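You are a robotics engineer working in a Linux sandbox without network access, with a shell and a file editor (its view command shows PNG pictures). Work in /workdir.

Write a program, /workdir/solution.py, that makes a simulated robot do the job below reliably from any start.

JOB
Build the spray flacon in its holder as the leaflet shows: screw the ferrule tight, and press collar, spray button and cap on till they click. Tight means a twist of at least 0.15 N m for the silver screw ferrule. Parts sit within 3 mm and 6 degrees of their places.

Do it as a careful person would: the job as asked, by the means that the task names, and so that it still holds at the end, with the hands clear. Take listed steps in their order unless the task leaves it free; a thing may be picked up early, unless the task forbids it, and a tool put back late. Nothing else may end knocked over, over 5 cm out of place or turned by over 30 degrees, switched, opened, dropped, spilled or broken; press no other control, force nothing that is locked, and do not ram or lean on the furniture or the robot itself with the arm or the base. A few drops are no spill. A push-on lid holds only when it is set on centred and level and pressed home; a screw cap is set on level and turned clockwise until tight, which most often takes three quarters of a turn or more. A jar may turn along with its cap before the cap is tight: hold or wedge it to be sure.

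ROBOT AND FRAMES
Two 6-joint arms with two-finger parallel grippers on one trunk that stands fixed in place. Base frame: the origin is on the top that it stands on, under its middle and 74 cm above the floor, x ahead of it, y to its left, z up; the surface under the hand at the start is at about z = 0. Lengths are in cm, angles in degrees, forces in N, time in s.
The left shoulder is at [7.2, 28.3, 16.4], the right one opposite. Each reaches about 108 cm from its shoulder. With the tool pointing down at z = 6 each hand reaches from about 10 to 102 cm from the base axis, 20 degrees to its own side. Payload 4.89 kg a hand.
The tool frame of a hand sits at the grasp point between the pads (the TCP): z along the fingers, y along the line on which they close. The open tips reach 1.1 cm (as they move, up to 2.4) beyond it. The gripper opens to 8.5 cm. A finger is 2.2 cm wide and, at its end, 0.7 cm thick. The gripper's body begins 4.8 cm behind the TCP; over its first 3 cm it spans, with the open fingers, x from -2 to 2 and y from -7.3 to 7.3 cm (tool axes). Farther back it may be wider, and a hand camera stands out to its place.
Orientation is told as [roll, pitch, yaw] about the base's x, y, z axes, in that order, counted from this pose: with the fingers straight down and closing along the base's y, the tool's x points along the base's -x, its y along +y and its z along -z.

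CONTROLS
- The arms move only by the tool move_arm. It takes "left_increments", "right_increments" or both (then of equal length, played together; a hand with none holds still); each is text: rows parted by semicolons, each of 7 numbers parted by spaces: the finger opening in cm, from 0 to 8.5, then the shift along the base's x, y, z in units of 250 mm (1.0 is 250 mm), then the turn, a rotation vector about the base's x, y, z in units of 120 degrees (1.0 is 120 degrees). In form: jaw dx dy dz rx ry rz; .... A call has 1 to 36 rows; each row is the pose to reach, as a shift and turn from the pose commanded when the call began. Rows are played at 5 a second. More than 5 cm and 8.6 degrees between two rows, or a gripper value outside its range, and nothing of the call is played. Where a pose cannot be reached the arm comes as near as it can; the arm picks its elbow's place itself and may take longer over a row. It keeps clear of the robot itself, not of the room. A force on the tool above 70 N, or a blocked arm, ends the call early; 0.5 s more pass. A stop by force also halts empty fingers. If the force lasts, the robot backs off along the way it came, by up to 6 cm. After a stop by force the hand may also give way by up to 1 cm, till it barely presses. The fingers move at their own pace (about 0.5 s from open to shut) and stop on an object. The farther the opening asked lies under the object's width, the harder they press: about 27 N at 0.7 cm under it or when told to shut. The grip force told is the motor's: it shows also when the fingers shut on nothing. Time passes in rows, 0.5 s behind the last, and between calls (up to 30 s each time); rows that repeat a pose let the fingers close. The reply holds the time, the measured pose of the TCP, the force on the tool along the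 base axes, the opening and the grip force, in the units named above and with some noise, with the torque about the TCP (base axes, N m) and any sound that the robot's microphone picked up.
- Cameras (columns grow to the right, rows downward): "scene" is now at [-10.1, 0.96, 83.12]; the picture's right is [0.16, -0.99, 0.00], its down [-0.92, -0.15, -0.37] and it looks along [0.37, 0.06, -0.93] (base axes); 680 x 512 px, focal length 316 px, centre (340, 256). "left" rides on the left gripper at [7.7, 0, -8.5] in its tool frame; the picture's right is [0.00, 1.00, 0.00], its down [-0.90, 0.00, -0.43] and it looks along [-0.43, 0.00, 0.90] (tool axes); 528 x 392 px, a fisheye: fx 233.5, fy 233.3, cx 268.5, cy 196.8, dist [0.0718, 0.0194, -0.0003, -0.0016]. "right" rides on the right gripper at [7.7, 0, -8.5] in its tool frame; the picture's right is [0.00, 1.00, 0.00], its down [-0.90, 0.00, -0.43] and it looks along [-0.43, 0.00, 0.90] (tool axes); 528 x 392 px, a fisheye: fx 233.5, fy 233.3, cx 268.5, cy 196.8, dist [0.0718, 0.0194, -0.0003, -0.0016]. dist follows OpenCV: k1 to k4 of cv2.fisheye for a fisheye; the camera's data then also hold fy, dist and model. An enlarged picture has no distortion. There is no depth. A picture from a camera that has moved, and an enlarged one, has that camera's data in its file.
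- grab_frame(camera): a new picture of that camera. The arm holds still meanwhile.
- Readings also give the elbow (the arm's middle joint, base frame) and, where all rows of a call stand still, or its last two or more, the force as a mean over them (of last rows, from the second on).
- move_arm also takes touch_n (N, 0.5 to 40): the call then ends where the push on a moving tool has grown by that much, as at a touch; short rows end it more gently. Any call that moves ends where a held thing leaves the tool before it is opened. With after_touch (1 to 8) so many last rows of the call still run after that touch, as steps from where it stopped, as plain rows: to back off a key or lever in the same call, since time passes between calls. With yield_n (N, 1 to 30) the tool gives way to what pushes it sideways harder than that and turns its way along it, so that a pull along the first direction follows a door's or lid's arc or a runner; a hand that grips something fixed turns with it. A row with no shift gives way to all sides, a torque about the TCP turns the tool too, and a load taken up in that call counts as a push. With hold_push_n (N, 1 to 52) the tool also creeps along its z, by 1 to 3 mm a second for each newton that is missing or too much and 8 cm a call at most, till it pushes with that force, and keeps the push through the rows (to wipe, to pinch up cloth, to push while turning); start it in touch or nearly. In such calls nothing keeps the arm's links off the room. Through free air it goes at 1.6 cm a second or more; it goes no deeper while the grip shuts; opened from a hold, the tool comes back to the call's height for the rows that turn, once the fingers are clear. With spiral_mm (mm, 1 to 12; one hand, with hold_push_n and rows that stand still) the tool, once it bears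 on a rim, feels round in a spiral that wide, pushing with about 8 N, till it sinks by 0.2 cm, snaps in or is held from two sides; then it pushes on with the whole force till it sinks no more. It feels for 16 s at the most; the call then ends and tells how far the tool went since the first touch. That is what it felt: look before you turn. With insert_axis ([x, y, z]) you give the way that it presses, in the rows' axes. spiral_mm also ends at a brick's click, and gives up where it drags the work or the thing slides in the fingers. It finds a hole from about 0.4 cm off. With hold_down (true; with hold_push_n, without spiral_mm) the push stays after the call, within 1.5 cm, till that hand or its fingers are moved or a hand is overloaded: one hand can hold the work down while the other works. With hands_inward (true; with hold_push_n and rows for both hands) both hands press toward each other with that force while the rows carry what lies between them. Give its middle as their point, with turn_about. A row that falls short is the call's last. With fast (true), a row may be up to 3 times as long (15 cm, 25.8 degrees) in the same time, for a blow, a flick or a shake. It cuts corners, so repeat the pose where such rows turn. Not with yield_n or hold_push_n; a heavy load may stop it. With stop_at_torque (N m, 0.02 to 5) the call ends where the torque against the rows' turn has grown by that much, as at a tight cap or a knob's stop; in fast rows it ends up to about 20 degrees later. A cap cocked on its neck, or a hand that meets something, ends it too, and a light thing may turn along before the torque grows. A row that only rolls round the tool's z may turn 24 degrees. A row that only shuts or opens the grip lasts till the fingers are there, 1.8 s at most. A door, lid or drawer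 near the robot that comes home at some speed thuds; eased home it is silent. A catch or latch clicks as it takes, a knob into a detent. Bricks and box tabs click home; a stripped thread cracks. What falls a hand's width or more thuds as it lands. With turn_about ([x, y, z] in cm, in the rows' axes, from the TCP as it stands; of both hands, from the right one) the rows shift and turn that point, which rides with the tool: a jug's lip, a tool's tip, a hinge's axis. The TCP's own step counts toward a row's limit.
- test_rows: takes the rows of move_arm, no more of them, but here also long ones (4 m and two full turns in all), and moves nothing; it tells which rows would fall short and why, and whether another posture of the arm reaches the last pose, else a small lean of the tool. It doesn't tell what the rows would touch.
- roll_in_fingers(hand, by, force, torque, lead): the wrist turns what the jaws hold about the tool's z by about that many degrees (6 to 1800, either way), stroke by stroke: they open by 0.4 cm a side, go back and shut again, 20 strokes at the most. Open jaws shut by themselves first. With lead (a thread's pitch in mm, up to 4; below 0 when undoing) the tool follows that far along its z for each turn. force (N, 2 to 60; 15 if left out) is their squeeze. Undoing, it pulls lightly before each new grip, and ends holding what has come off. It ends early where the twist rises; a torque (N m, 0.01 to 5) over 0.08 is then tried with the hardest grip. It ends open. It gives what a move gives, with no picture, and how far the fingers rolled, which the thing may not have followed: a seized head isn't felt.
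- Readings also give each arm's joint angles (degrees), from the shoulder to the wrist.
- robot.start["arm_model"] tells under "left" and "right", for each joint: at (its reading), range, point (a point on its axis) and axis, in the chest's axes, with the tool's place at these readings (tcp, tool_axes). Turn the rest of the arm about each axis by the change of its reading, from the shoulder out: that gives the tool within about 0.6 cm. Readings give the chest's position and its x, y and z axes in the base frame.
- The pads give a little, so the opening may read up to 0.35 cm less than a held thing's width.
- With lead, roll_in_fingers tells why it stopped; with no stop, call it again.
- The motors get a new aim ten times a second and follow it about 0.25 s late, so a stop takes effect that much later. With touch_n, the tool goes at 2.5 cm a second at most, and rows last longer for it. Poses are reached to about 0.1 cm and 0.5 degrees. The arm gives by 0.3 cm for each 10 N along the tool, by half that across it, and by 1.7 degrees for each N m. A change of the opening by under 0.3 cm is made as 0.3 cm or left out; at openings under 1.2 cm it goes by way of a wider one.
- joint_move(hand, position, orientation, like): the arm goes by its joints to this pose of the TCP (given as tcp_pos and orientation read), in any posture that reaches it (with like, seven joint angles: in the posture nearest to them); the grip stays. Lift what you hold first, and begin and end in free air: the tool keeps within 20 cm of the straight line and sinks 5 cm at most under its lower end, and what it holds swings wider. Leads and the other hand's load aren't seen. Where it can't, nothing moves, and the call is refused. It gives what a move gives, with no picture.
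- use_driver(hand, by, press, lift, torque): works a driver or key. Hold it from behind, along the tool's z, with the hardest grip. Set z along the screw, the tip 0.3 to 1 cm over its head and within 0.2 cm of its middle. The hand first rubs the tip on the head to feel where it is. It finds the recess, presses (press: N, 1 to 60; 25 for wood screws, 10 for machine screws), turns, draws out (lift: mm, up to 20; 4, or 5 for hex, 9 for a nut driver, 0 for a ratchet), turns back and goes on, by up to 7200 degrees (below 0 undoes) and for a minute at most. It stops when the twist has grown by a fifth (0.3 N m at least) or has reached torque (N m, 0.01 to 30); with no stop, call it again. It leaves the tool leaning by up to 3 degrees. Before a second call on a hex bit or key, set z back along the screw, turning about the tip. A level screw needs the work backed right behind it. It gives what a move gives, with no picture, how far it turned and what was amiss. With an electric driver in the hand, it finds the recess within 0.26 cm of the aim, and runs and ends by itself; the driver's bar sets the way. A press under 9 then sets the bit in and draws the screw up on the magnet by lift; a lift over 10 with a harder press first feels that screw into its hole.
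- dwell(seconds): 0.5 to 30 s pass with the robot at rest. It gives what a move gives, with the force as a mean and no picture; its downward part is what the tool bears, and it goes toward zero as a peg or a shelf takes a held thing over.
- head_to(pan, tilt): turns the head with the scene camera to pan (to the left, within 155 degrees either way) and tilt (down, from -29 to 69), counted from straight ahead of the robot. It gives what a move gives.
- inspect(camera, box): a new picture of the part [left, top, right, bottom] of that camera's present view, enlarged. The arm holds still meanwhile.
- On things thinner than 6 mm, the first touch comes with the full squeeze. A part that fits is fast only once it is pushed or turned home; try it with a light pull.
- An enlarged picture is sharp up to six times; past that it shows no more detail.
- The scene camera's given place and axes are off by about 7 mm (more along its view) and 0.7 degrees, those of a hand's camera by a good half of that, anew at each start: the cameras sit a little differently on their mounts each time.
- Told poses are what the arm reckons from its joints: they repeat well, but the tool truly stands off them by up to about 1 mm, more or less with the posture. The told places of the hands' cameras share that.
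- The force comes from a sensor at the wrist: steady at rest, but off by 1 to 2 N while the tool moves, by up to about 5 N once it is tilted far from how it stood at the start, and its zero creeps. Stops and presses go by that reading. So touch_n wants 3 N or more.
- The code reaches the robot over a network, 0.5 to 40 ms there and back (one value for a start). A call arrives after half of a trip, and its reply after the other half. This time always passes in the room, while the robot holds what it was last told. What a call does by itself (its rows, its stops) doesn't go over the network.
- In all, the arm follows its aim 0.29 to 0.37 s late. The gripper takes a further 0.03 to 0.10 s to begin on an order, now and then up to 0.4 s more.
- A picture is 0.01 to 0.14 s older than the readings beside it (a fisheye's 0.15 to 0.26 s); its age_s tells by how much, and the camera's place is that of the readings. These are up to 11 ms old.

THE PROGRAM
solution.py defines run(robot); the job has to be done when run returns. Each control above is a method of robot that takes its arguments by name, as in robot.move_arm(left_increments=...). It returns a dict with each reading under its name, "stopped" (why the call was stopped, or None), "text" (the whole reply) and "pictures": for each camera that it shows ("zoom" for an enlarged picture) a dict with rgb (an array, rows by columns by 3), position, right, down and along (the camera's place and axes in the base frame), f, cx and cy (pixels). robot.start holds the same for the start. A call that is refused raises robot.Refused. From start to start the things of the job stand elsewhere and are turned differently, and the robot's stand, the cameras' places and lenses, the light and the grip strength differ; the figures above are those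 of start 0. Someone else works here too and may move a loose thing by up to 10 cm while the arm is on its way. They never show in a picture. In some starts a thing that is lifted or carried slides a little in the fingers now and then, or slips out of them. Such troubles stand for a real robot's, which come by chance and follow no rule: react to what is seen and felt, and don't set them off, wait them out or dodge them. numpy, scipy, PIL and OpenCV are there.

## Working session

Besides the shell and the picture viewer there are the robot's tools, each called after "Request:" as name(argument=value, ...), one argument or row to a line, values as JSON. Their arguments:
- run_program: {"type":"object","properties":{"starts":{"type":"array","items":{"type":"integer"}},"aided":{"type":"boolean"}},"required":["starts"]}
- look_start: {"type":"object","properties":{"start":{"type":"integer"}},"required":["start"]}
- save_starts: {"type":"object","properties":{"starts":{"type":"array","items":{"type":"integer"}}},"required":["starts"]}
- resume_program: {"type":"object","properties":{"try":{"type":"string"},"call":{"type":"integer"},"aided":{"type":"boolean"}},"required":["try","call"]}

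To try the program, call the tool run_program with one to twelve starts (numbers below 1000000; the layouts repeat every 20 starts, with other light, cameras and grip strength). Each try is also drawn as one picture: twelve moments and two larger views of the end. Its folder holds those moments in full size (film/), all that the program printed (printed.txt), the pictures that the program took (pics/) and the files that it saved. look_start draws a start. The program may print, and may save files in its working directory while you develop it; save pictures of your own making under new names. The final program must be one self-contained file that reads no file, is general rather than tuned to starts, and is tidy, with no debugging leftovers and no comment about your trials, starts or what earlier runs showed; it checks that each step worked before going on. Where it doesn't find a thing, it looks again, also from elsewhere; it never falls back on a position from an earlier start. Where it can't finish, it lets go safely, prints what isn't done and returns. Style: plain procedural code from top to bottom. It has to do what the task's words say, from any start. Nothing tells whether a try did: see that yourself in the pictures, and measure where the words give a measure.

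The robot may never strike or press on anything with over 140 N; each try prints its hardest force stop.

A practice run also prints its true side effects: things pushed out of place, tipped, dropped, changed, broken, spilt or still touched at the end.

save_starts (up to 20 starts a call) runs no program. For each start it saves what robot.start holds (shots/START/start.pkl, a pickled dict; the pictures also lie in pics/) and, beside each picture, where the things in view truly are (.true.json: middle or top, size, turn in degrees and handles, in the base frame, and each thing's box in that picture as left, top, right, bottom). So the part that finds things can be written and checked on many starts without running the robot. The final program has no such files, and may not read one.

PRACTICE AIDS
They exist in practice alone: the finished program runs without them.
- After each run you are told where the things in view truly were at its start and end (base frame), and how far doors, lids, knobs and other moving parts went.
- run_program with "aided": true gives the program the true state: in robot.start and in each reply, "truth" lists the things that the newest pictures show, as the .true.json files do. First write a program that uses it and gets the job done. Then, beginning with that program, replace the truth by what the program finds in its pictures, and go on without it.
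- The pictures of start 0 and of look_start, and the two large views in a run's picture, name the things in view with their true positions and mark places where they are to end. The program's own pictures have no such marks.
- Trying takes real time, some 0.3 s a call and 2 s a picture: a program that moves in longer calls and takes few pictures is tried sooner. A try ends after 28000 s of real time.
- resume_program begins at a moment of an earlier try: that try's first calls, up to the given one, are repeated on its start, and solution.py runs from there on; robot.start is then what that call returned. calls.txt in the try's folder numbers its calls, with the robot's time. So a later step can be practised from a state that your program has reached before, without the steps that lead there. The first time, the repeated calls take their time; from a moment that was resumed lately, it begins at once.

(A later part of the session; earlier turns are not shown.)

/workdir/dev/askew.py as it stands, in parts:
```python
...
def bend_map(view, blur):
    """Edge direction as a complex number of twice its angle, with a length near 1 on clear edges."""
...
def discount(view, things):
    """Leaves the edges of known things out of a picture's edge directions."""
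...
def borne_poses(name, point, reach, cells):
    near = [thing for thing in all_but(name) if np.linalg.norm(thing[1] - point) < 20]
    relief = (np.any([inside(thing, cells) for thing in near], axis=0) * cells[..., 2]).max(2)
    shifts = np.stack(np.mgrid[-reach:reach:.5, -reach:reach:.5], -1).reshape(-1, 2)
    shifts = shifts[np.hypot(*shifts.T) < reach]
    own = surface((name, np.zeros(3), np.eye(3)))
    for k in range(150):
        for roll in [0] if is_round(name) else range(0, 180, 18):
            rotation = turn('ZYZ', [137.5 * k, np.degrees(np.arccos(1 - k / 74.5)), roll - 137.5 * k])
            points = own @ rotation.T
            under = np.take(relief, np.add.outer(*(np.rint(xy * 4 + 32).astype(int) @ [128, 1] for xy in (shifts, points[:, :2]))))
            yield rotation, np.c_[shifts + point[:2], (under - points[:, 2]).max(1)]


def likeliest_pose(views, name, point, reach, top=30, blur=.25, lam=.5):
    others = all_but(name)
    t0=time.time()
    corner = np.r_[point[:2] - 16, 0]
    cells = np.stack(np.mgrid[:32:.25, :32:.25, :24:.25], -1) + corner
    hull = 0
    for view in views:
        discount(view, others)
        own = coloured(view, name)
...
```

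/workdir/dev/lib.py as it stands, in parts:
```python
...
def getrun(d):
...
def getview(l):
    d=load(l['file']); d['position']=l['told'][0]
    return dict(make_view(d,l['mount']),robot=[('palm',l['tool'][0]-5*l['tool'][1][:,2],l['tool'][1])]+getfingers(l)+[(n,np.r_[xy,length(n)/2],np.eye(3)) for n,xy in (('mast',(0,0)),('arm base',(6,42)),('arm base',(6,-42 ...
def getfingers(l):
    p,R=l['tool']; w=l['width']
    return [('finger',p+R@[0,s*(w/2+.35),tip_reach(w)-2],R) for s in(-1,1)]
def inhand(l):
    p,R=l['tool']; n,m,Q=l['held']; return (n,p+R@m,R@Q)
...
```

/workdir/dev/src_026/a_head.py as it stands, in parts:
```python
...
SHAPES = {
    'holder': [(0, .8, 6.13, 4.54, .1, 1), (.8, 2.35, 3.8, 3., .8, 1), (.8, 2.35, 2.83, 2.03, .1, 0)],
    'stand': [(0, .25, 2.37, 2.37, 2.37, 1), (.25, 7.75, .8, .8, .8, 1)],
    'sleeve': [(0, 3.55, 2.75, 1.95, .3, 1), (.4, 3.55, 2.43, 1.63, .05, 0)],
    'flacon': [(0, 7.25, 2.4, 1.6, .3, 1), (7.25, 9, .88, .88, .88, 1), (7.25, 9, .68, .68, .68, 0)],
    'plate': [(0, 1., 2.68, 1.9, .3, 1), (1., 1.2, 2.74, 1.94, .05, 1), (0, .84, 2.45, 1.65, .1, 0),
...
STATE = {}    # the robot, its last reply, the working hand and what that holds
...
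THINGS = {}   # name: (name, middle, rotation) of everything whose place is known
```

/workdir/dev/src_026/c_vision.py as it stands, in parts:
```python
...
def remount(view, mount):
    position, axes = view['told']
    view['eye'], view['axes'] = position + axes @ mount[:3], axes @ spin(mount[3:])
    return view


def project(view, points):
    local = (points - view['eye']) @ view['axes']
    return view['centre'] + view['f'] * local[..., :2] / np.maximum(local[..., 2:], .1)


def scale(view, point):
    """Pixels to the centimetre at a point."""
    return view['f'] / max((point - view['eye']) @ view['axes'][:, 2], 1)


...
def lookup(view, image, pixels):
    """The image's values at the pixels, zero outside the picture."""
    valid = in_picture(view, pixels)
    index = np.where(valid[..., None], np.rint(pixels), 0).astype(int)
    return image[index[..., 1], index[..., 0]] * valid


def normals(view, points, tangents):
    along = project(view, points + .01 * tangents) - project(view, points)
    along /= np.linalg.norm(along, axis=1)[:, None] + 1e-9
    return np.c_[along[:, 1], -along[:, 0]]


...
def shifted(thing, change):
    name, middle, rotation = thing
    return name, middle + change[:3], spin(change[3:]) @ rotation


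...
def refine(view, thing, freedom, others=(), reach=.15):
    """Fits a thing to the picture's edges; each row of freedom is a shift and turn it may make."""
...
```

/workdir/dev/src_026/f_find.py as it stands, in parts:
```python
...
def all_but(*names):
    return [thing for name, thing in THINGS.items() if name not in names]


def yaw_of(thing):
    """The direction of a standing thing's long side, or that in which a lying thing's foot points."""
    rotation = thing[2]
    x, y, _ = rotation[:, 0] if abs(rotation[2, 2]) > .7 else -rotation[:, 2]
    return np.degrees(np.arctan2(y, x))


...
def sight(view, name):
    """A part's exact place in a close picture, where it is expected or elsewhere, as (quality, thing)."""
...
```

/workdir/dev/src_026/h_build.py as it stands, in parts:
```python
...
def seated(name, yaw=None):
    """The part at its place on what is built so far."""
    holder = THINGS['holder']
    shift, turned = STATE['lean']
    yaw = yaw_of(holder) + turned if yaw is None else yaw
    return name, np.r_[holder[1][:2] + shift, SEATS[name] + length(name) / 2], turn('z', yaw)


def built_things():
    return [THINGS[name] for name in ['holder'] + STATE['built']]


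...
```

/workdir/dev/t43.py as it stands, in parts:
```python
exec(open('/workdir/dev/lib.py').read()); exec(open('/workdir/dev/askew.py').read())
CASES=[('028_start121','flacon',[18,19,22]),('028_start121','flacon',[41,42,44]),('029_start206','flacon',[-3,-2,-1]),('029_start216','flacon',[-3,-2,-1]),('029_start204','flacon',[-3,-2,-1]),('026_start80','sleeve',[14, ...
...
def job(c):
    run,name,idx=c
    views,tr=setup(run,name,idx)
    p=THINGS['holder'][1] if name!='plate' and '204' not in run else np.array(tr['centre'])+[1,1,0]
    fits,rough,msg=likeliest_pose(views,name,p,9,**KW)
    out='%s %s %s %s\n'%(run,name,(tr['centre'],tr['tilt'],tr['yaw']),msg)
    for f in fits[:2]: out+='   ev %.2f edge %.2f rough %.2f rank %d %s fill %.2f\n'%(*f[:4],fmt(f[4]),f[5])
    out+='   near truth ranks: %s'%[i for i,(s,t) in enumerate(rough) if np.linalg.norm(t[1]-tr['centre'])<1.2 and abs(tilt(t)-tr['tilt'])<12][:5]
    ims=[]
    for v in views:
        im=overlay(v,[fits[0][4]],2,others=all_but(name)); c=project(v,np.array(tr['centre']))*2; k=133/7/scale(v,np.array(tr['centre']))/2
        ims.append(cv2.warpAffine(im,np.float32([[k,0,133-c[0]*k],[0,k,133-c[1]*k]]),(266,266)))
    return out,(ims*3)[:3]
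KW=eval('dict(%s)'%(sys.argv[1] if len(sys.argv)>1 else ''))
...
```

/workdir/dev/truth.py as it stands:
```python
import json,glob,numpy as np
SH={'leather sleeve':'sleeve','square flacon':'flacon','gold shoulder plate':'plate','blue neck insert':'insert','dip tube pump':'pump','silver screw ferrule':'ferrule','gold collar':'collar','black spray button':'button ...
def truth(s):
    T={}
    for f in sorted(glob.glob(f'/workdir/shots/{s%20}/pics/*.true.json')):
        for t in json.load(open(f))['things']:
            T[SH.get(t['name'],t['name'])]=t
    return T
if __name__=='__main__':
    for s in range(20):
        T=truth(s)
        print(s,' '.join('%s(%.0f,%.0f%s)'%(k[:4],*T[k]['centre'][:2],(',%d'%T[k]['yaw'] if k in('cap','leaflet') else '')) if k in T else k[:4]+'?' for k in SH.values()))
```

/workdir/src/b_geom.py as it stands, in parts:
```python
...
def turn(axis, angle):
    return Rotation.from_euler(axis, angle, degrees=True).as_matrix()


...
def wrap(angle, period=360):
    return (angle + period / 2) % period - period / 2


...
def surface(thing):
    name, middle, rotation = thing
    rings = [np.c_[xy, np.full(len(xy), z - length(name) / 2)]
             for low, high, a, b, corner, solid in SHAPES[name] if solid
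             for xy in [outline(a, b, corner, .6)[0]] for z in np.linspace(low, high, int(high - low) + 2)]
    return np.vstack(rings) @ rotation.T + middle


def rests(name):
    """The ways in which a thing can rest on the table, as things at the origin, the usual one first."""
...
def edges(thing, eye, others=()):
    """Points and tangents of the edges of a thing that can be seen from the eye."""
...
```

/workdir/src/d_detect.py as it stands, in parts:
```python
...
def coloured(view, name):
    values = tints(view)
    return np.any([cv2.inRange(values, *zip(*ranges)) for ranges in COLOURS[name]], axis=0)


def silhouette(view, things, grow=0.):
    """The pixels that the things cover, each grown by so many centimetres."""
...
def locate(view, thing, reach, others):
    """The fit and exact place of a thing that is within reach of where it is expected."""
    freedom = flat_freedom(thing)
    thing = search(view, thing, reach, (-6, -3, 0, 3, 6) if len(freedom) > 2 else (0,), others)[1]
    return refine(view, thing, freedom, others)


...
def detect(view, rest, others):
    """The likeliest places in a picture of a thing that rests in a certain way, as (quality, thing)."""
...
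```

View /workdir/pics/show.png

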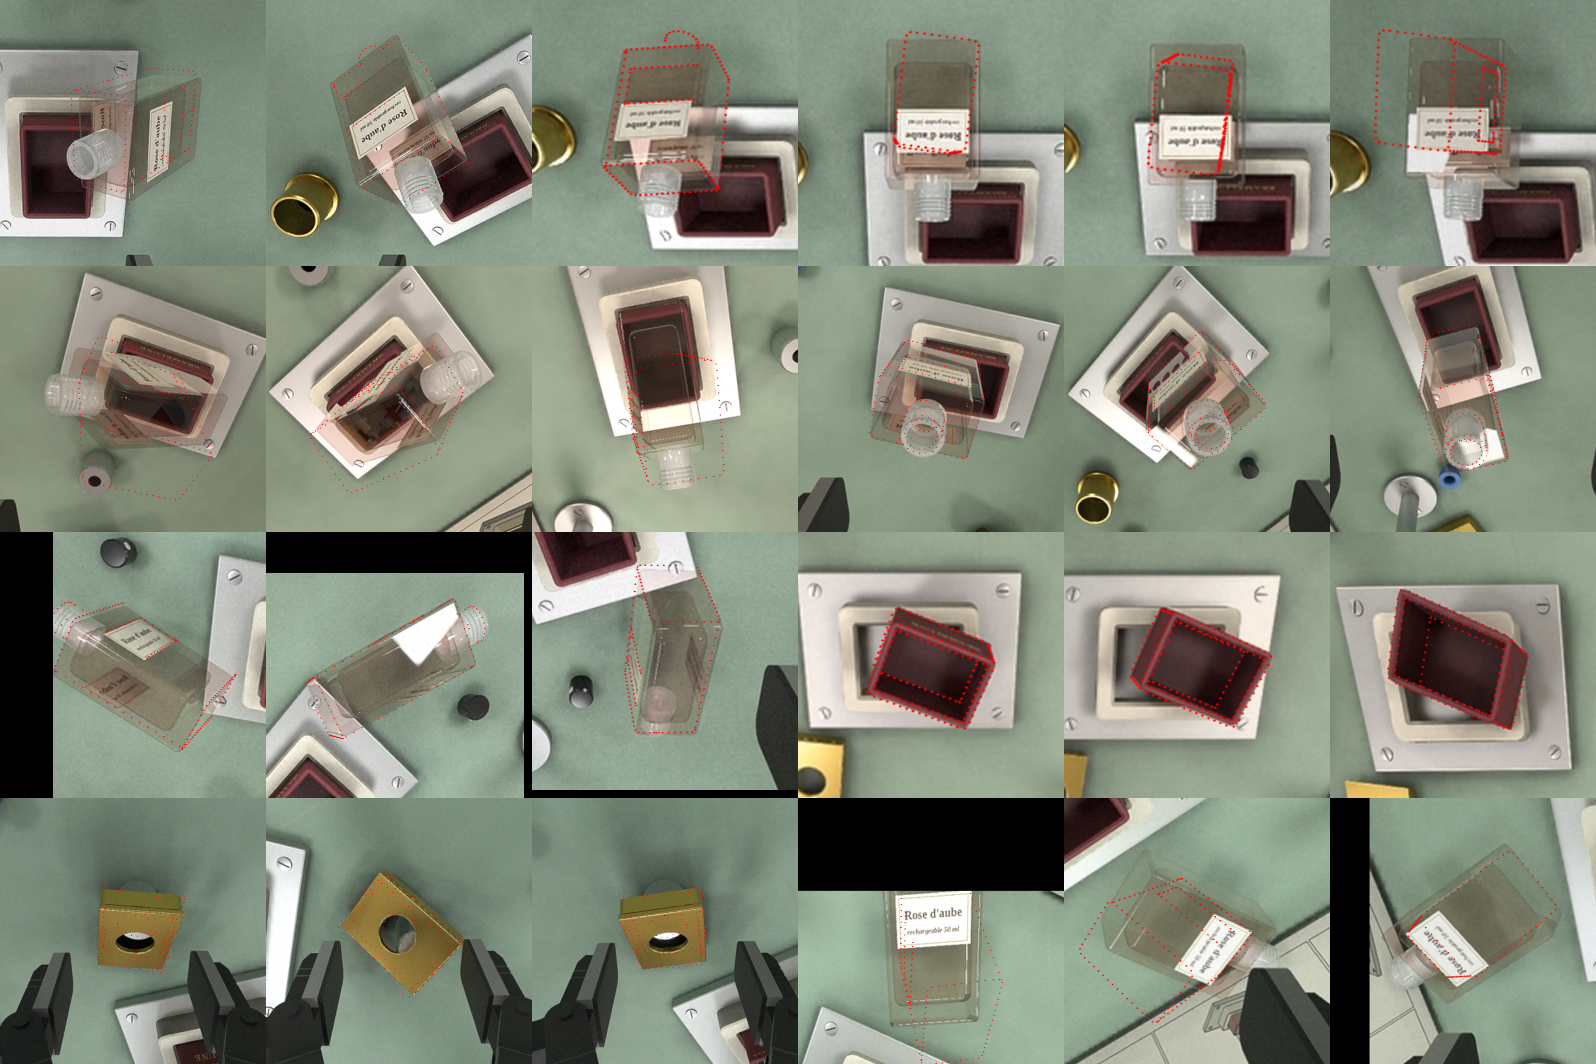

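```bash
cd /workdir && python - <<'E'
s=open('dev/askew.py').read()
s=s[:s.index('def likeliest_pose')]
s=s.replace("for k in range(150):","for k in range(112 if name in ('flacon','pump') else 150):")
s+='''
def agreement(views, thing, changes, blur):
    """How well the pictures' edges agree with a thing after each of many shifts and turns."""
    name, middle, rotation = thing
    score = 0
    for view in views:
        points, tangents = (a[::2] for a in edges(thing, view['eye']))
        direction = (normals(view, points, tangents) @ [1, -1j]) ** 2
        moved = points + changes[:, None, :3]
        if changes.shape[1] > 3: moved = moved + np.cross(np.radians(changes[:, None, 3:]), points - middle)
        field = bend_map(view, blur * scale(view, THINGS['holder'][1]))
        score = score + (lookup(view, field, project(view, moved)) * direction).real.sum(1) / len(points) ** POW / 100 ** (1 - POW)
    return score / len(views)
POW=1
def polish(views, thing, sched=((.3,1),(.3,.7),(.2,.5),(.15,.35),(.1,.25),(.1,.15),(.07,.1))):
    rng = np.random.default_rng(0)
    for blur, size in sched:
        changes = rng.normal(size=(200, 6)) * size * [.3, .3, .3, 6, 6, 6]; changes[0] = 0
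        score = agreement(views, thing, changes, blur)
        thing = shifted(thing, changes[np.argsort(-score)[:6]].mean(0))
    return agreement(views, thing, np.zeros((1, 3)), blur)[0], thing

def likeliest_pose(views, name, point, reach, top=50, blur=.3, lam=.5, pos=.2, truths=(), **kw):
    globals().update(kw)
    others = all_but(name)
    t0=time.time()
    corner = np.r_[point[:2] - 16, 0]
    cells = np.stack(np.mgrid[:32:.25, :32:.25, :24:.25], -1) + corner
    hull = 0
    for view in views:
        discount(view, others)
        own = coloured(view, name)
        for thing in others + view['robot']:
            body = silhouette(view, [thing], .2)
            if own[body].sum() > .5 * body.sum(): own = own & ~body
        hull = hull + lookup(view, pos * own - (view['table'] & ~own), project(view, cells)) / len(views)
    own = surface((name, np.zeros(3), np.eye(3))); own = .85 * own[np.linspace(0, len(own) - 1, 40).astype(int)]
    def fill_of(middles, rotation):
        return hull.take(np.add.outer(*(np.rint(p * 4).astype(int) @ [128 * 96, 96, 1] for p in (middles - corner, own @ rotation.T))), mode='clip').mean(1)
    cands = [(rotation, middles, fill_of(middles, rotation)) for rotation, middles in borne_poses(name, point, reach, cells[:, :, :56])]
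    best=max(c[2].max() for c in cands)
    t1=time.time(); n=0; rough=[]
    for rotation, middles, fill in cands:
        keep = fill > best - .3
        if not keep.any(): continue
        middles, fill = middles[keep], fill[keep]; n+=len(middles)
        score = lam * fill + agreement(views, (name, middles.mean(0), rotation), middles - middles.mean(0), blur)
        rough.append((score.max(), (name, middles[score.argmax()], rotation)))
    rough.sort(key=lambda f: -f[0])
    t2=time.time()
    def fin(rank,s,thing):
        e, thing = polish(views, thing); f=fill_of(thing[1][None], thing[2])[0]
        return (e+lam*f, e, s, rank, thing, f)
    fits=[fin(rank,s,thing) for rank,(s, thing) in enumerate(rough[:top])]
    tf=max((fin(-1,0,t) for t in truths),key=lambda f:f[0])
    return sorted(fits,key=lambda f:-f[0])[:2]+[tf], rough, 'times %.0f %.0f %.0f n %d fill %.2f'%(t1-t0,t2-t1,time.time()-t2,n,best)
'''
open('dev/askew.py','w').write(s)
s=open('dev/t43.py').read()
s=s.replace("likeliest_pose(views,name,p,9,**KW)","likeliest_pose(views,name,p,9 if '207' not in run else 12,truths=[(name,np.array(tr['centre']),turn('z',tr['yaw'])@turn(a,s*tr['tilt'])) for a in 'xy' for s in (-1,1)],**KW)").replace("fits[:2]","fits")
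s=s.replace("and '204' not in run","and '204' not in run and '207' not in run").replace("9 if '207' not in run else 12","9")
open('dev/t43.py','w').write(s)
E
export OMP_NUM_THREADS=1 OPENBLAS_NUM_THREADS=1; python dev/t43.py
```

```text
028_start121 flacon ([29.0, 4.2, 4.4], 40, -87.0) times 7 16 6 n 138555 fill 0.03
   ev 0.48 edge 0.50 rough 0.21 rank 4 [29.   4.3  4.6] tilt 40 yaw 96 fill -0.04
   ev 0.47 edge 0.51 rough 0.22 rank 2 [29.   4.3  4.5] tilt 40 yaw 96 fill -0.07
   ev 0.49 edge 0.51 rough 0.00 rank -1 [29.   4.3  4.5] tilt 40 yaw -85 fill -0.04
   near truth ranks: [0, 2, 3, 4, 11]
028_start121 flacon ([27.8, 4.3, 3.6], 60, -90.0) times 6 13 8 n 139309 fill 0.13
   ev 0.49 edge 0.47 rough 0.34 rank 5 [27.8  4.4  3.6] tilt 58 yaw 91 fill 0.04
   ev 0.44 edge 0.41 rough 0.29 rank 17 [27.8  4.3  3.5] tilt 58 yaw 88 fill 0.06
   ev 0.43 edge 0.41 rough 0.00 rank -1 [27.8  4.3  3.4] tilt 58 yaw -90 fill 0.04
   near truth ranks: [5, 13, 17, 22, 29]
029_start206 flacon ([38.0, -2.1, 6.6], 53, 90.0) times 5 14 8 n 109905 fill 0.02
   ev 0.26 edge 0.26 rough 0.15 rank 0 [38.4 -1.9  6.4] tilt 105 yaw -65 fill -0.00
   ev 0.23 edge 0.24 rough 0.12 rank 3 [38.2 -3.5  7.1] tilt 27 yaw 83 fill -0.01
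   ev 0.33 edge 0.33 rough 0.00 rank -1 [38.3 -2.3  6.9] tilt 58 yaw 90 fill 0.00
   near truth ranks: [22, 30, 38, 64, 81]
029_start216 flacon ([38.4, -11.6, 8.9], 0, 87.0) times 8 15 8 n 137611 fill 0.07
   ev 0.64 edge 0.60 rough 0.26 rank 4 [ 38.4 -11.5   8.9] tilt 0 yaw 88 fill 0.06
   ev 0.62 edge 0.59 rough 0.31 rank 0 [ 38.4 -11.5   8.9] tilt 0 yaw 87 fill 0.06
   ev 0.62 edge 0.59 rough 0.00 rank -1 [ 38.4 -11.5   8.9] tilt 0 yaw 88 fill 0.06
   near truth ranks: [0, 1, 4, 5, 11]
029_start204 flacon ([26.4, 6.0, 2.8], 97, -90.0) times 6 14 6 n 193419 fill 0.14
   ev 0.56 edge 0.50 rough 0.29 rank 3 [26.3  5.9  3. ] tilt 96 yaw -99 fill 0.12
   ev 0.54 edge 0.47 rough 0.37 rank 1 [26.3  5.9  2.9] tilt 97 yaw -86 fill 0.14
   ev 0.57 edge 0.51 rough 0.00 rank -1 [26.3  6.   2.7] tilt 97 yaw 85 fill 0.13
   near truth ranks: [1, 4, 11, 13, 14]
026_start80 sleeve ([32.7, 7.8, 4.2], 0, -112.0) times 5 9 4 n 172544 fill 0.20
   ev 0.81 edge 0.71 rough 0.48 rank 18 [32.7  7.7  4.3] tilt 1 yaw 68 fill 0.20
   ev 0.81 edge 0.71 rough 0.54 rank 7 [32.7  7.8  4.4] tilt 179 yaw -112 fill 0.20
   ev 0.81 edge 0.71 rough 0.00 rank -1 [32.7  7.8  4.4] tilt 2 yaw -111 fill 0.20
   near truth ranks: [6, 32, 54, 59, 435]
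022_start54 plate ([27.7, 3.2, 1.8], 28, -20.0) times 3 16 8 n 240620 fill 0.16
   ev 0.81 edge 0.73 rough 0.40 rank 1 [27.8  3.2  1.8] tilt 30 yaw 159 fill 0.16
   ev 0.75 edge 0.67 rough 0.40 rank 0 [27.8  3.3  1.9] tilt 29 yaw 161 fill 0.16
   ev 0.79 edge 0.72 rough 0.00 rank -1 [27.8  3.2  1.9] tilt 30 yaw -22 fill 0.15
   near truth ranks: [0, 1, 30, 39, 58]
029_start207 flacon ([48.3, 3.5, 1.6], 90, 117.0) times 5 23 6 n 513323 fill 0.17
   ev 0.54 edge 0.52 rough 0.34 rank 1 [48.3  3.6  1.7] tilt 88 yaw 116 fill 0.05
   ev 0.53 edge 0.50 rough 0.31 rank 2 [48.3  3.6  1.6] tilt 91 yaw 117 fill 0.05
   ev 0.51 edge 0.49 rough 0.00 rank -1 [48.3  3.5  1.6] tilt 89 yaw 117 fill 0.05
   near truth ranks: [0, 1, 2, 4, 5]
```

```bash
cd /workdir && cat > dev/t46.py <<'E'
exec(open('/workdir/dev/lib.py').read())
OLD=SHAPES['flacon'][:3]; NEW=OLD+[(3.68, 5.92, 1.8, 1.6, .05, 1)]
def job(d):
    L=getrun(d.split('/')[-1]); out=[]
    for l in L:
        if len(l['built'])!=1 or l['who'] not in('approach','between_fingers','check_seat','measure_in_hand'): continue
        tr=[t for t in l['truth'] if 'square' in t['name']]
        if not tr or tr[0]['tilt']>3: continue
        THINGS.clear(); THINGS.update(l['things']); STATE.update(built=l['built'],lean=l['lean'],upset=False,failed=[],missed=[],surveyed={}); v=getview(l); row=[]
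        for S in (OLD,NEW):
            SHAPES['flacon']=S
            if l['who']=='approach': s,t=sight(v,'flacon')
            elif l['who']=='between_fingers': s,t=locate(v,THINGS['flacon'],.3,all_but('flacon')+getfingers(l))
            elif l['who']=='check_seat': s,t=locate(v,seated('flacon'),.25,built_things()+getfingers(l))
            else:
                th=inhand(l); fr=[[*l['tool'][1][:,1]/10,0,0,0],[0,0,.5,0,0,0],[0,0,0,0,0,3]]
                s,t=max([refine(v,shifted(th,[0,0,-z,0,0,0]),fr,getfingers(l)+built_things()) for z in np.arange(0,1.3,.25)],key=lambda f:f[0]-.05*abs(f[1][1][2]-th[1][2]))
            e=t[1]-tr[0]['centre']; ex=e@l['tool'][1]
            row+=[s,ex[0],ex[1],e[2],wrap(yaw_of(t)-tr[0]['yaw'],180)]
        out.append((l['who'],row))
    l=L[8]; THINGS.clear(); THINGS.update(l['things']); f=THINGS.pop('flacon',None); row=[]
    views=[remount(getview(x),L[4+3]['mount'] if 0 else [y for y in L if y['hand']=='right'][-1]['mount']) for x in L[:4]]
    for S in (OLD,NEW):
        SHAPES['flacon']=S
        fo=[it for v in views for it in detect(v,rests('flacon')[0],all_but()+v['robot'])]
        good=[s for s,t in fo if f and np.linalg.norm(t[1]-f[1])<1.5]; bad=[s for s,t in fo if not f or np.linalg.norm(t[1]-f[1])>=1.5]
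        row+=[max(good+[0]),max(bad+[0]),0,0,0]
    return out+[('survey',row)]
from multiprocessing import Pool
R=sum(Pool(2).map(job,sorted(glob.glob('/workdir/runs/02[478]*'))),[])
for who in dict(R):
    A=np.array([r for w,r in R if w==who]); print(who,len(A))
    for k in(0,5): print('   mean',A[:,k:k+5].mean(0),'sd',A[:,k:k+5].std(0),'min',A[:,k].min().round(2),'max',abs(A[:,k+1:k+5]).max(0))
E
export OMP_NUM_THREADS=1 OPENBLAS_NUM_THREADS=1; python dev/t46.py
```

```text
approach 24
   mean [ 0.61  -0.02   0.014  0.    -0.091] sd [0.05  0.055 0.045 0.    0.851] min 0.51 max [0.115 0.108 0.    2.182]
   mean [ 0.61  -0.02   0.014  0.    -0.091] sd [0.05  0.055 0.045 0.    0.851] min 0.51 max [0.115 0.108 0.    2.182]
between_fingers 24
   mean [ 0.539 -0.085  0.019  0.     0.036] sd [0.045 0.048 0.05  0.    1.117] min 0.42 max [0.174 0.142 0.    1.868]
   mean [ 0.539 -0.085  0.019  0.     0.036] sd [0.045 0.048 0.05  0.    1.117] min 0.42 max [0.174 0.142 0.    1.868]
measure_in_hand 33
   mean [ 0.56  -0.107  0.002 -0.     0.963] sd [0.039 0.063 0.044 0.034 1.12 ] min 0.49 max [0.206 0.092 0.079 2.252]
   mean [ 0.56  -0.107  0.002 -0.     0.963] sd [0.039 0.063 0.044 0.034 1.12 ] min 0.49 max [0.206 0.092 0.079 2.252]
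check_seat 23
   mean [ 0.577 -0.003 -0.013  0.     0.114] sd [0.034 0.073 0.051 0.    0.664] min 0.5 max [0.17  0.116 0.    1.326]
   mean [ 0.577 -0.003 -0.013  0.     0.114] sd [0.034 0.073 0.051 0.    0.664] min 0.5 max [0.17  0.116 0.    1.326]
survey 24
   mean [0.654 0.237 0.    0.    0.   ] sd [0.062 0.054 0.    0.    0.   ] min 0.55 max [0.338 0.    0.    0.   ]
   mean [0.649 0.276 0.    0.    0.   ] sd [0.059 0.055 0.    0.    0.   ] min 0.51 max [0.41 0.   0.   0.  ]
```

```bash
cd /workdir && ls && cat build.sh && wc -l src/*.py && ls runs | tail -5
```

```text
build.sh
dev
dropbuild.sh
mont.py
nearbuild.sh
pics
runs
shots
showtruth.py
solution.py
src
start0
#!/bin/bash
cd /workdir
cat src/*.py > solution.py
if [ "$1" != "clean" ]; then
echo "TRACE=['best_sighting','choose_grasp','sight','nozzle_direction','open_end_checked','sink','find_seat','press_home','turn_to_front','screw_tight','put_on','check_seat','pick_up','search_for','relocate','leaning','likeliest_rest','find_mark','between_fingers']" >> solution.py
cat dev/hooks.py >> solution.py; fi
python -m pyflakes solution.py 2>/dev/null | head; python -c "import ast;ast.parse(open('solution.py').read())"; wc -l solution.py
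   71 src/a_head.py
  115 src/b_geom.py
  147 src/c_vision.py
  166 src/d_detect.py
  270 src/e_motion.py
  194 src/f_find.py
  328 src/g_pick.py
  258 src/h_build.py
 1549 total
029_start211
029_start212
029_start214
029_start215
029_start216
```

```bash
cd /workdir && cat src/a_head.py src/b_geom.py src/c_vision.py
```

```text
"""Builds the spray flacon in its holder. Lengths are in cm, angles in degrees, forces in N."""
import cv2
import numpy as np
from scipy.ndimage import distance_transform_edt, map_coordinates
from scipy.optimize import least_squares
from scipy.spatial.transform import Rotation

# Every thing is a stack of prisms: (bottom, top, half length, half width, corner radius, solid).
SHAPES = {
    'holder': [(0, .8, 6.13, 4.54, .1, 1), (.8, 2.35, 3.8, 3., .8, 1), (.8, 2.35, 2.83, 2.03, .1, 0)],
    'stand': [(0, .25, 2.37, 2.37, 2.37, 1), (.25, 7.75, .8, .8, .8, 1)],
    'sleeve': [(0, 3.55, 2.75, 1.95, .3, 1), (.4, 3.55, 2.43, 1.63, .05, 0)],
    'flacon': [(0, 7.25, 2.4, 1.6, .3, 1), (7.25, 9, .88, .88, .88, 1), (7.25, 9, .68, .68, .68, 0)],
    'plate': [(0, 1., 2.68, 1.9, .3, 1), (1., 1.2, 2.74, 1.94, .05, 1), (0, .84, 2.45, 1.65, .1, 0),
              (1., 1.2, 1.04, 1.04, 1.04, 0)],
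    'insert': [(0, .9, .65, .65, .65, 1), (.9, 1.5, .91, .91, .91, 1), (0, 1.5, .425, .425, .425, 0)],
    'pump': [(0, 5.6, .12, .12, .12, 1), (5.6, 8.2, .4, .4, .4, 1), (8.2, 8.8, .92, .92, .92, 1),
             (8.8, 9.5, .4, .4, .4, 1), (9.5, 10.3, .2, .2, .2, 1)],
    'ferrule': [(0, 2.45, 1.2, 1.2, 1.2, 1), (2.45, 2.6, 1.09, 1.09, 1.09, 1), (0, 2.6, .45, .45, .45, 0),
                (0, 2.25, .98, .98, .98, 0)],
    'collar': [(0, .35, 1.8, 1.8, 1.8, 1), (.35, 3.02, 1.47, 1.47, 1.47, 1), (0, 3.1, 1.25, 1.25, 1.25, 0)],
    'button': [(0, 1.32, .69, .69, .69, 1), (0, .7, .22, .22, .22, 0)],
    'cap': [(0, 5., 1.95, 1.95, 1.95, 1), (5., 5.2, 1.75, 1.75, 1.75, 1), (0, 4.6, 1.5, 1.5, 1.5, 0)],
    'arm base': [(0, 23, 7.6, 7.6, 7.6, 1)],
    'mast': [(0, 4.7, 5.2, 5.2, 5.2, 1), (4.7, 9.4, 6.8, 2.4, .5, 1)],
    'finger': [(0, 4, 1.15, .55, .05, 1)],
    'palm': [(0, 4, 1.6, 7, .05, 1)],
    'socket': [(0, 2.35, 3.8, 3., .8, 1)],
}
# The tilt at which a part lies when it has fallen over, where that is not 90 degrees.
LYING = {'insert': 69, 'pump': 85, 'collar': 97}
# Colour ranges against the table's colour: (less green, warmer, brighter), as logarithms.
GREY = ((.055, .2), (-.1, .12), (-2.5, 2))
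GOLD = ((-.6, .04), (.13, 2), (-3, 2))
COLOURS = {
    'holder': [GREY], 'stand': [GREY], 'pump': [GREY], 'ferrule': [GREY], 'button': [GREY],
    'sleeve': [((.22, 2), (.03, .6), (-4, .2))],
    'flacon': [((.022, .16), (-.03, .2), (-.8, 1))],
    'plate': [GOLD, ((0, .2), (-.1, .2), (.3, 2))],
    'collar': [GOLD],
    'insert': [((-.2, .4), (-2, -.14), (-3, 2))],
    'cap': [((.04, .26), (.15, .8), (-2.5, .3))],
}

# The leaflet's order, with each part's seat (height of its foot) and the fingertips' height on it.
ORDER = ['sleeve', 'flacon', 'plate', 'insert', 'pump', 'ferrule', 'collar', 'button', 'cap']
SEATS = {'sleeve': .8, 'flacon': 1.2, 'plate': 7.5, 'insert': 9.3, 'pump': 2.6, 'ferrule': 9.1,
         'collar': 8.7, 'button': 12.2, 'cap': 9.2}
TIPS = {'sleeve': 1.9, 'flacon': 4.5, 'plate': .25, 'insert': .85, 'pump': 8.15, 'ferrule': .9,
        'collar': .5, 'button': .45, 'cap': 2.6}
CLICKING = ('collar', 'button', 'cap')
PUMP_FOOT = .6
LEDGE = .8
# For parts with one open end: the radius at which that end is dark, and how dark against its rim.
OPEN_ENDS = {'button': (.1, .78), 'cap': (.6, 1.1)}
CATCHES = {'ferrule': .45, 'collar': .2, 'button': .2, 'cap': .2}
THREAD_ANGLE = 720
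TIGHT = .22
STIFFNESS = 24

DOWN = np.diag([-1., 1., -1.])
SHOULDER = 13.3
CAMERA = np.array([7.7, 0, -8.5])
SIDE = {'right': 1, 'left': -1}
PARKING = [(20, 34), (50, 32), (80, 32), (110, 38), (135, 50)]
SURVEY = [(46, -18), (28, -18), (28, 18), (46, 18)]
WIDER_SURVEY = [(36, 0), (20, 8), (20, -8), (22, 24), (38, 36), (52, 26), (52, 0), (52, -26), (38, -36), (22, -24)]

STATE = {}    # the robot, its last reply, the working hand and what that holds
ARMS = {}     # for each hand: its aim, its camera and the holder as it sees it
THINGS = {}   # name: (name, middle, rotation) of everything whose place is known


# ---------------------------------------------------------------- geometry

def turn(axis, angle):
    return Rotation.from_euler(axis, angle, degrees=True).as_matrix()


def spin(vector):
    return Rotation.from_rotvec(vector, degrees=True).as_matrix()


def wrap(angle, period=360):
    return (angle + period / 2) % period - period / 2


def length(name):
    return max(prism[1] for prism in SHAPES[name])


def radius(name):
    return max(np.hypot(a - c, b - c) + c for _, _, a, b, c, _ in SHAPES[name])


def is_round(name):
    return SHAPES[name][0][2] == SHAPES[name][0][3]


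def bulk(name):
    """The middle of a thing's volume, from the middle of its height."""
    low, high, a, b, _, solid = np.array(SHAPES[name]).T
    return np.array([0, 0, np.average((low + high) / 2, weights=(high - low) * a * b * solid) - length(name) / 2])


def outline(a, b, corner, step):
    """Points and outward normals round a rectangle with rounded corners."""
    points, normals = [], []
    for k, (sx, sy) in enumerate(((1, 1), (-1, 1), (-1, -1), (1, -1))):
        hub = np.array([sx * (a - corner), sy * (b - corner)])
        n = max(1, round(corner * 1.57 / step), 5 * (a == corner))
        for angle in np.radians(90 * (k + (np.arange(n) + .5) / n)):
            normals.append(np.array([np.cos(angle), np.sin(angle)]))
            points.append(hub + corner * normals[-1])
        out = np.round([-np.sin(k * np.pi / 2), np.cos(k * np.pi / 2)])
        side = 2 * abs(hub[k % 2])
        n = round(side / step)
        for s in (np.arange(n) + .5) / max(n, 1) * side:
            normals.append(out)
            points.append(hub + corner * out + s * np.array([-out[1], out[0]]))
    return np.array(points), np.array(normals)


def surface(thing):
    name, middle, rotation = thing
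    rings = [np.c_[xy, np.full(len(xy), z - length(name) / 2)]
             for low, high, a, b, corner, solid in SHAPES[name] if solid
             for xy in [outline(a, b, corner, .6)[0]] for z in np.linspace(low, high, int(high - low) + 2)]
    return np.vstack(rings) @ rotation.T + middle


def rests(name):
    """The ways in which a thing can rest on the table, as things at the origin, the usual one first."""
    lying = turn('y', -LYING.get(name, 90))
    ways = [np.eye(3), turn('x', 180), lying] + [lying @ turn('z', 90)] * (not is_round(name))
    ways = {'holder': ways[:1], 'stand': ways[:1], 'pump': ways[2:], 'flacon': ways[:1] + ways[2:],
            'cap': ways[::-1]}.get(name, ways)
    return [(name, np.array([0, 0, -surface((name, np.zeros(3), way))[:, 2].min()]), way) for way in ways]


def inside(thing, points):
    """Which of the points lie in the material of a thing (name, middle, rotation)."""
    name, middle, rotation = thing
    x, y, z = np.moveaxis((points - middle) @ rotation, -1, 0)
    x, y, z = abs(x), abs(y), z + length(name) / 2
    filled = np.zeros(z.shape, bool)
    for low, high, a, b, corner, solid in SHAPES[name]:
        slack = -.03 if solid else .03
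        dx, dy = x - a + corner, y - b + corner
        within = np.hypot(np.maximum(dx, 0), np.maximum(dy, 0)) < corner + slack
        if solid:
            filled |= within & (z > low - slack) & (z < high + slack)
        else:
            filled &= ~(within & (z > low - slack) & (z < high + .15))
    return filled


OUTLINES = {}


def edges(thing, eye, others=()):
    """Points and tangents of the edges of a thing that can be seen from the eye."""
    name, middle, rotation = thing
    step = radius(name) / 9
    eye_local = (eye - middle) @ rotation
    rows = []
    for prism in SHAPES[name]:
        low, high, a, b, corner, solid = prism
        if (name, prism) not in OUTLINES:
            OUTLINES[name, prism] = outline(a, b, corner, step)
        xy, out = OUTLINES[name, prism]
        for z in (low, high):
            rows.append(np.c_[xy, np.full(len(xy), z), -out[:, 1], out[:, 0], np.zeros(len(xy))])
        facing = ((eye_local[:2] - xy) * out).sum(1)
        for i in np.flatnonzero(facing * np.roll(facing, 1) < 0) if solid else ():
            limb = xy[i] + (xy[i - 1] - xy[i]) * facing[i] / (facing[i] - facing[i - 1])
            if a != b:
                limb = xy[i] if abs(out[i]).min() > .01 else xy[i - 1]
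            rows += [[[*limb, z, 0, 0, 1]] for z in np.arange(low + step / 2, high, 1.5 * step)]
    rows = np.vstack(rows)
    points = (rows[:, :3] - [0, 0, length(name) / 2]) @ rotation.T + middle
    sight = eye - points
    sight /= np.linalg.norm(sight, axis=1)[:, None]
    rays = points[:, None] + sight[:, None] * np.geomspace(.08, 9, 30)[:, None]
    seen = ~np.any([inside(t, rays).any(1) for t in (thing, *others)], axis=0)
    return points[seen], rows[seen, 3:] @ rotation.T


# ---------------------------------------------------------------- pictures

def make_view(picture, mount):
    """An enlarged picture with what is derived from it; mount corrects the told camera place."""
    view = {'rgb': picture['rgb'], 'f': picture['f'], 'bend': {},
            'centre': np.array([picture['cx'], picture['cy']]) - .5,
            'told': (np.array(picture['position'], float),
                     np.c_[picture['right'], picture['down'], picture['along']])}
    view['root'] = np.sqrt(picture['rgb'].astype(np.float32) + 10)
    return remount(view, mount)


def remount(view, mount):
    position, axes = view['told']
    view['eye'], view['axes'] = position + axes @ mount[:3], axes @ spin(mount[3:])
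    return view


def project(view, points):
    local = (points - view['eye']) @ view['axes']
    return view['centre'] + view['f'] * local[..., :2] / np.maximum(local[..., 2:], .1)


def scale(view, point):
    """Pixels to the centimetre at a point."""
    return view['f'] / max((point - view['eye']) @ view['axes'][:, 2], 1)


def in_picture(view, pixels, margin=0):
    size = np.array(view['rgb'].shape[1::-1])
    return np.all((pixels >= margin) & (pixels <= size - 1 - margin), axis=-1)


def lookup(view, image, pixels):
    """The image's values at the pixels, zero outside the picture."""
    valid = in_picture(view, pixels)
    index = np.where(valid[..., None], np.rint(pixels), 0).astype(int)
    return image[index[..., 1], index[..., 0]] * valid


def normals(view, points, tangents):
    along = project(view, points + .01 * tangents) - project(view, points)
    along /= np.linalg.norm(along, axis=1)[:, None] + 1e-9
    return np.c_[along[:, 1], -along[:, 0]]


def bend_map(view, blur):
    """Edge direction as a complex number of twice its angle, with a length near 1 on clear edges."""
    blur = max(.8, round(blur * 2) / 2)
    if blur not in view['bend']:
        soft = cv2.GaussianBlur(view['root'], (0, 0), blur)
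        g = (cv2.Sobel(soft, cv2.CV_32F, 1, 0) + 1j * cv2.Sobel(soft, cv2.CV_32F, 0, 1)) * blur / 8
        view['bend'][blur] = (g * g).sum(2) / ((abs(g) ** 2).sum(2) + .15 ** 2)
    return view['bend'][blur]


def search(view, thing, reach, yaws=(0,), others=()):
    """Slides and turns a thing over the table to where its edges fit the picture best."""
    name, middle, rotation = thing
    step = max(reach / 7, .7 / scale(view, middle))
    field = bend_map(view, .6 * step * scale(view, middle))
    grid = np.arange(-reach, reach + 1e-6, step)
    shifts = np.stack(np.meshgrid(grid, grid), -1).reshape(-1, 2)
    shifts -= shifts.mean(0)
    best = -1, thing
    for yaw in yaws:
        turned = turn('z', yaw) @ rotation
        middle = thing[1] + (rotation - turned) @ bulk(name)
        points, tangents = edges((name, middle, turned), view['eye'], others)
        if len(points) < 8:
            continue
        pixels = project(view, points)
        slopes = np.stack([project(view, points + d) - pixels for d in np.eye(3)[:2]])
        direction = (normals(view, points, tangents) @ [1, -1j]) ** 2
        scores = (lookup(view, field, pixels + np.tensordot(shifts, slopes, 1)) * direction).real.mean(1)
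        if scores.max() > best[0]:
            best = scores.max(), (name, middle + [*shifts[scores.argmax()], 0], turned)
    return best


def edge_marks(view, points, tangents, reach):
    """For each model point the nearest strong edge across it: pixel, normal and weight."""
    pixels, across = project(view, points), normals(view, points, tangents)
    if 'soft' not in view:
        view['soft'] = cv2.GaussianBlur(view['root'], (0, 0), .8)
    s = np.arange(-reach - 1, reach + 1.01, .25)
    profile = 0
    for side in (-1.5, 0, 1.5):
        q = pixels[:, None] + s[:, None] * across[:, None] + side * across[:, None, ::-1] * [1, -1]
        q = q.astype(np.float32)
        profile = profile + cv2.remap(view['soft'], q[..., 0], q[..., 1], cv2.INTER_LINEAR,
                                      borderMode=cv2.BORDER_REPLICATE) / 3
    slope = np.linalg.norm(profile[:, 8:] - profile[:, :-8], axis=2) / 2
    s = s[4:-4]
    peaks = slope * ((slope >= np.roll(slope, 1, 1)) & (slope >= np.roll(slope, -1, 1)))
    peaks[:, [0, -1]] = 0
    k = (peaks * np.exp(-(s / reach) ** 2)).argmax(1)
    strength = peaks[np.arange(len(k)), k] * in_picture(view, pixels, 3)
    return pixels + s[k, None] * across, across, strength ** 2 / (strength ** 2 + .15 ** 2)


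def shifted(thing, change):
    name, middle, rotation = thing
    return name, middle + change[:3], spin(change[3:]) @ rotation


def misfit(view, points, marks):
    pixels, across, weight = marks
    return ((project(view, points) - pixels) * across).sum(1) * weight


def refine(view, thing, freedom, others=(), reach=.15):
    """Fits a thing to the picture's edges; each row of freedom is a shift and turn it may make."""
    freedom = np.array(freedom, float)
    pixels_per_cm = scale(view, thing[1])
    for part in (1, .6, .35):
        points, tangents = edges(thing, view['eye'], others)
        if len(points) < 8:
            return 0, thing
        span = max(1.5, reach * part * pixels_per_cm)
        marks = edge_marks(view, points, tangents, span)

        def residuals(amounts):
            change = amounts @ freedom
            moved = (points - thing[1]) @ spin(change[3:]).T + thing[1] + change[:3]
            return np.r_[misfit(view, moved, marks), amounts]

        fit = least_squares(residuals, np.zeros(len(freedom)), loss='cauchy', f_scale=span / 3,
                            diff_step=1e-3, max_nfev=15)
        thing = shifted(thing, fit.x @ freedom)
    return edge_score(view, thing, others), thing


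def edge_support(view, thing, others):
    """The pixels of a thing's visible edges, and how clearly the picture has such an edge at each."""
    points, tangents = edges(thing, view['eye'], others)
    if len(points) < 8:
        return np.zeros((1, 2)), np.zeros(1)
    field = bend_map(view, .025 * scale(view, thing[1]))
    direction = (normals(view, points, tangents) @ [1, -1j]) ** 2
    return project(view, points), (lookup(view, field, project(view, points)) * direction).real


def edge_score(view, thing, others=()):
    return float(edge_support(view, thing, others)[1].mean())
```

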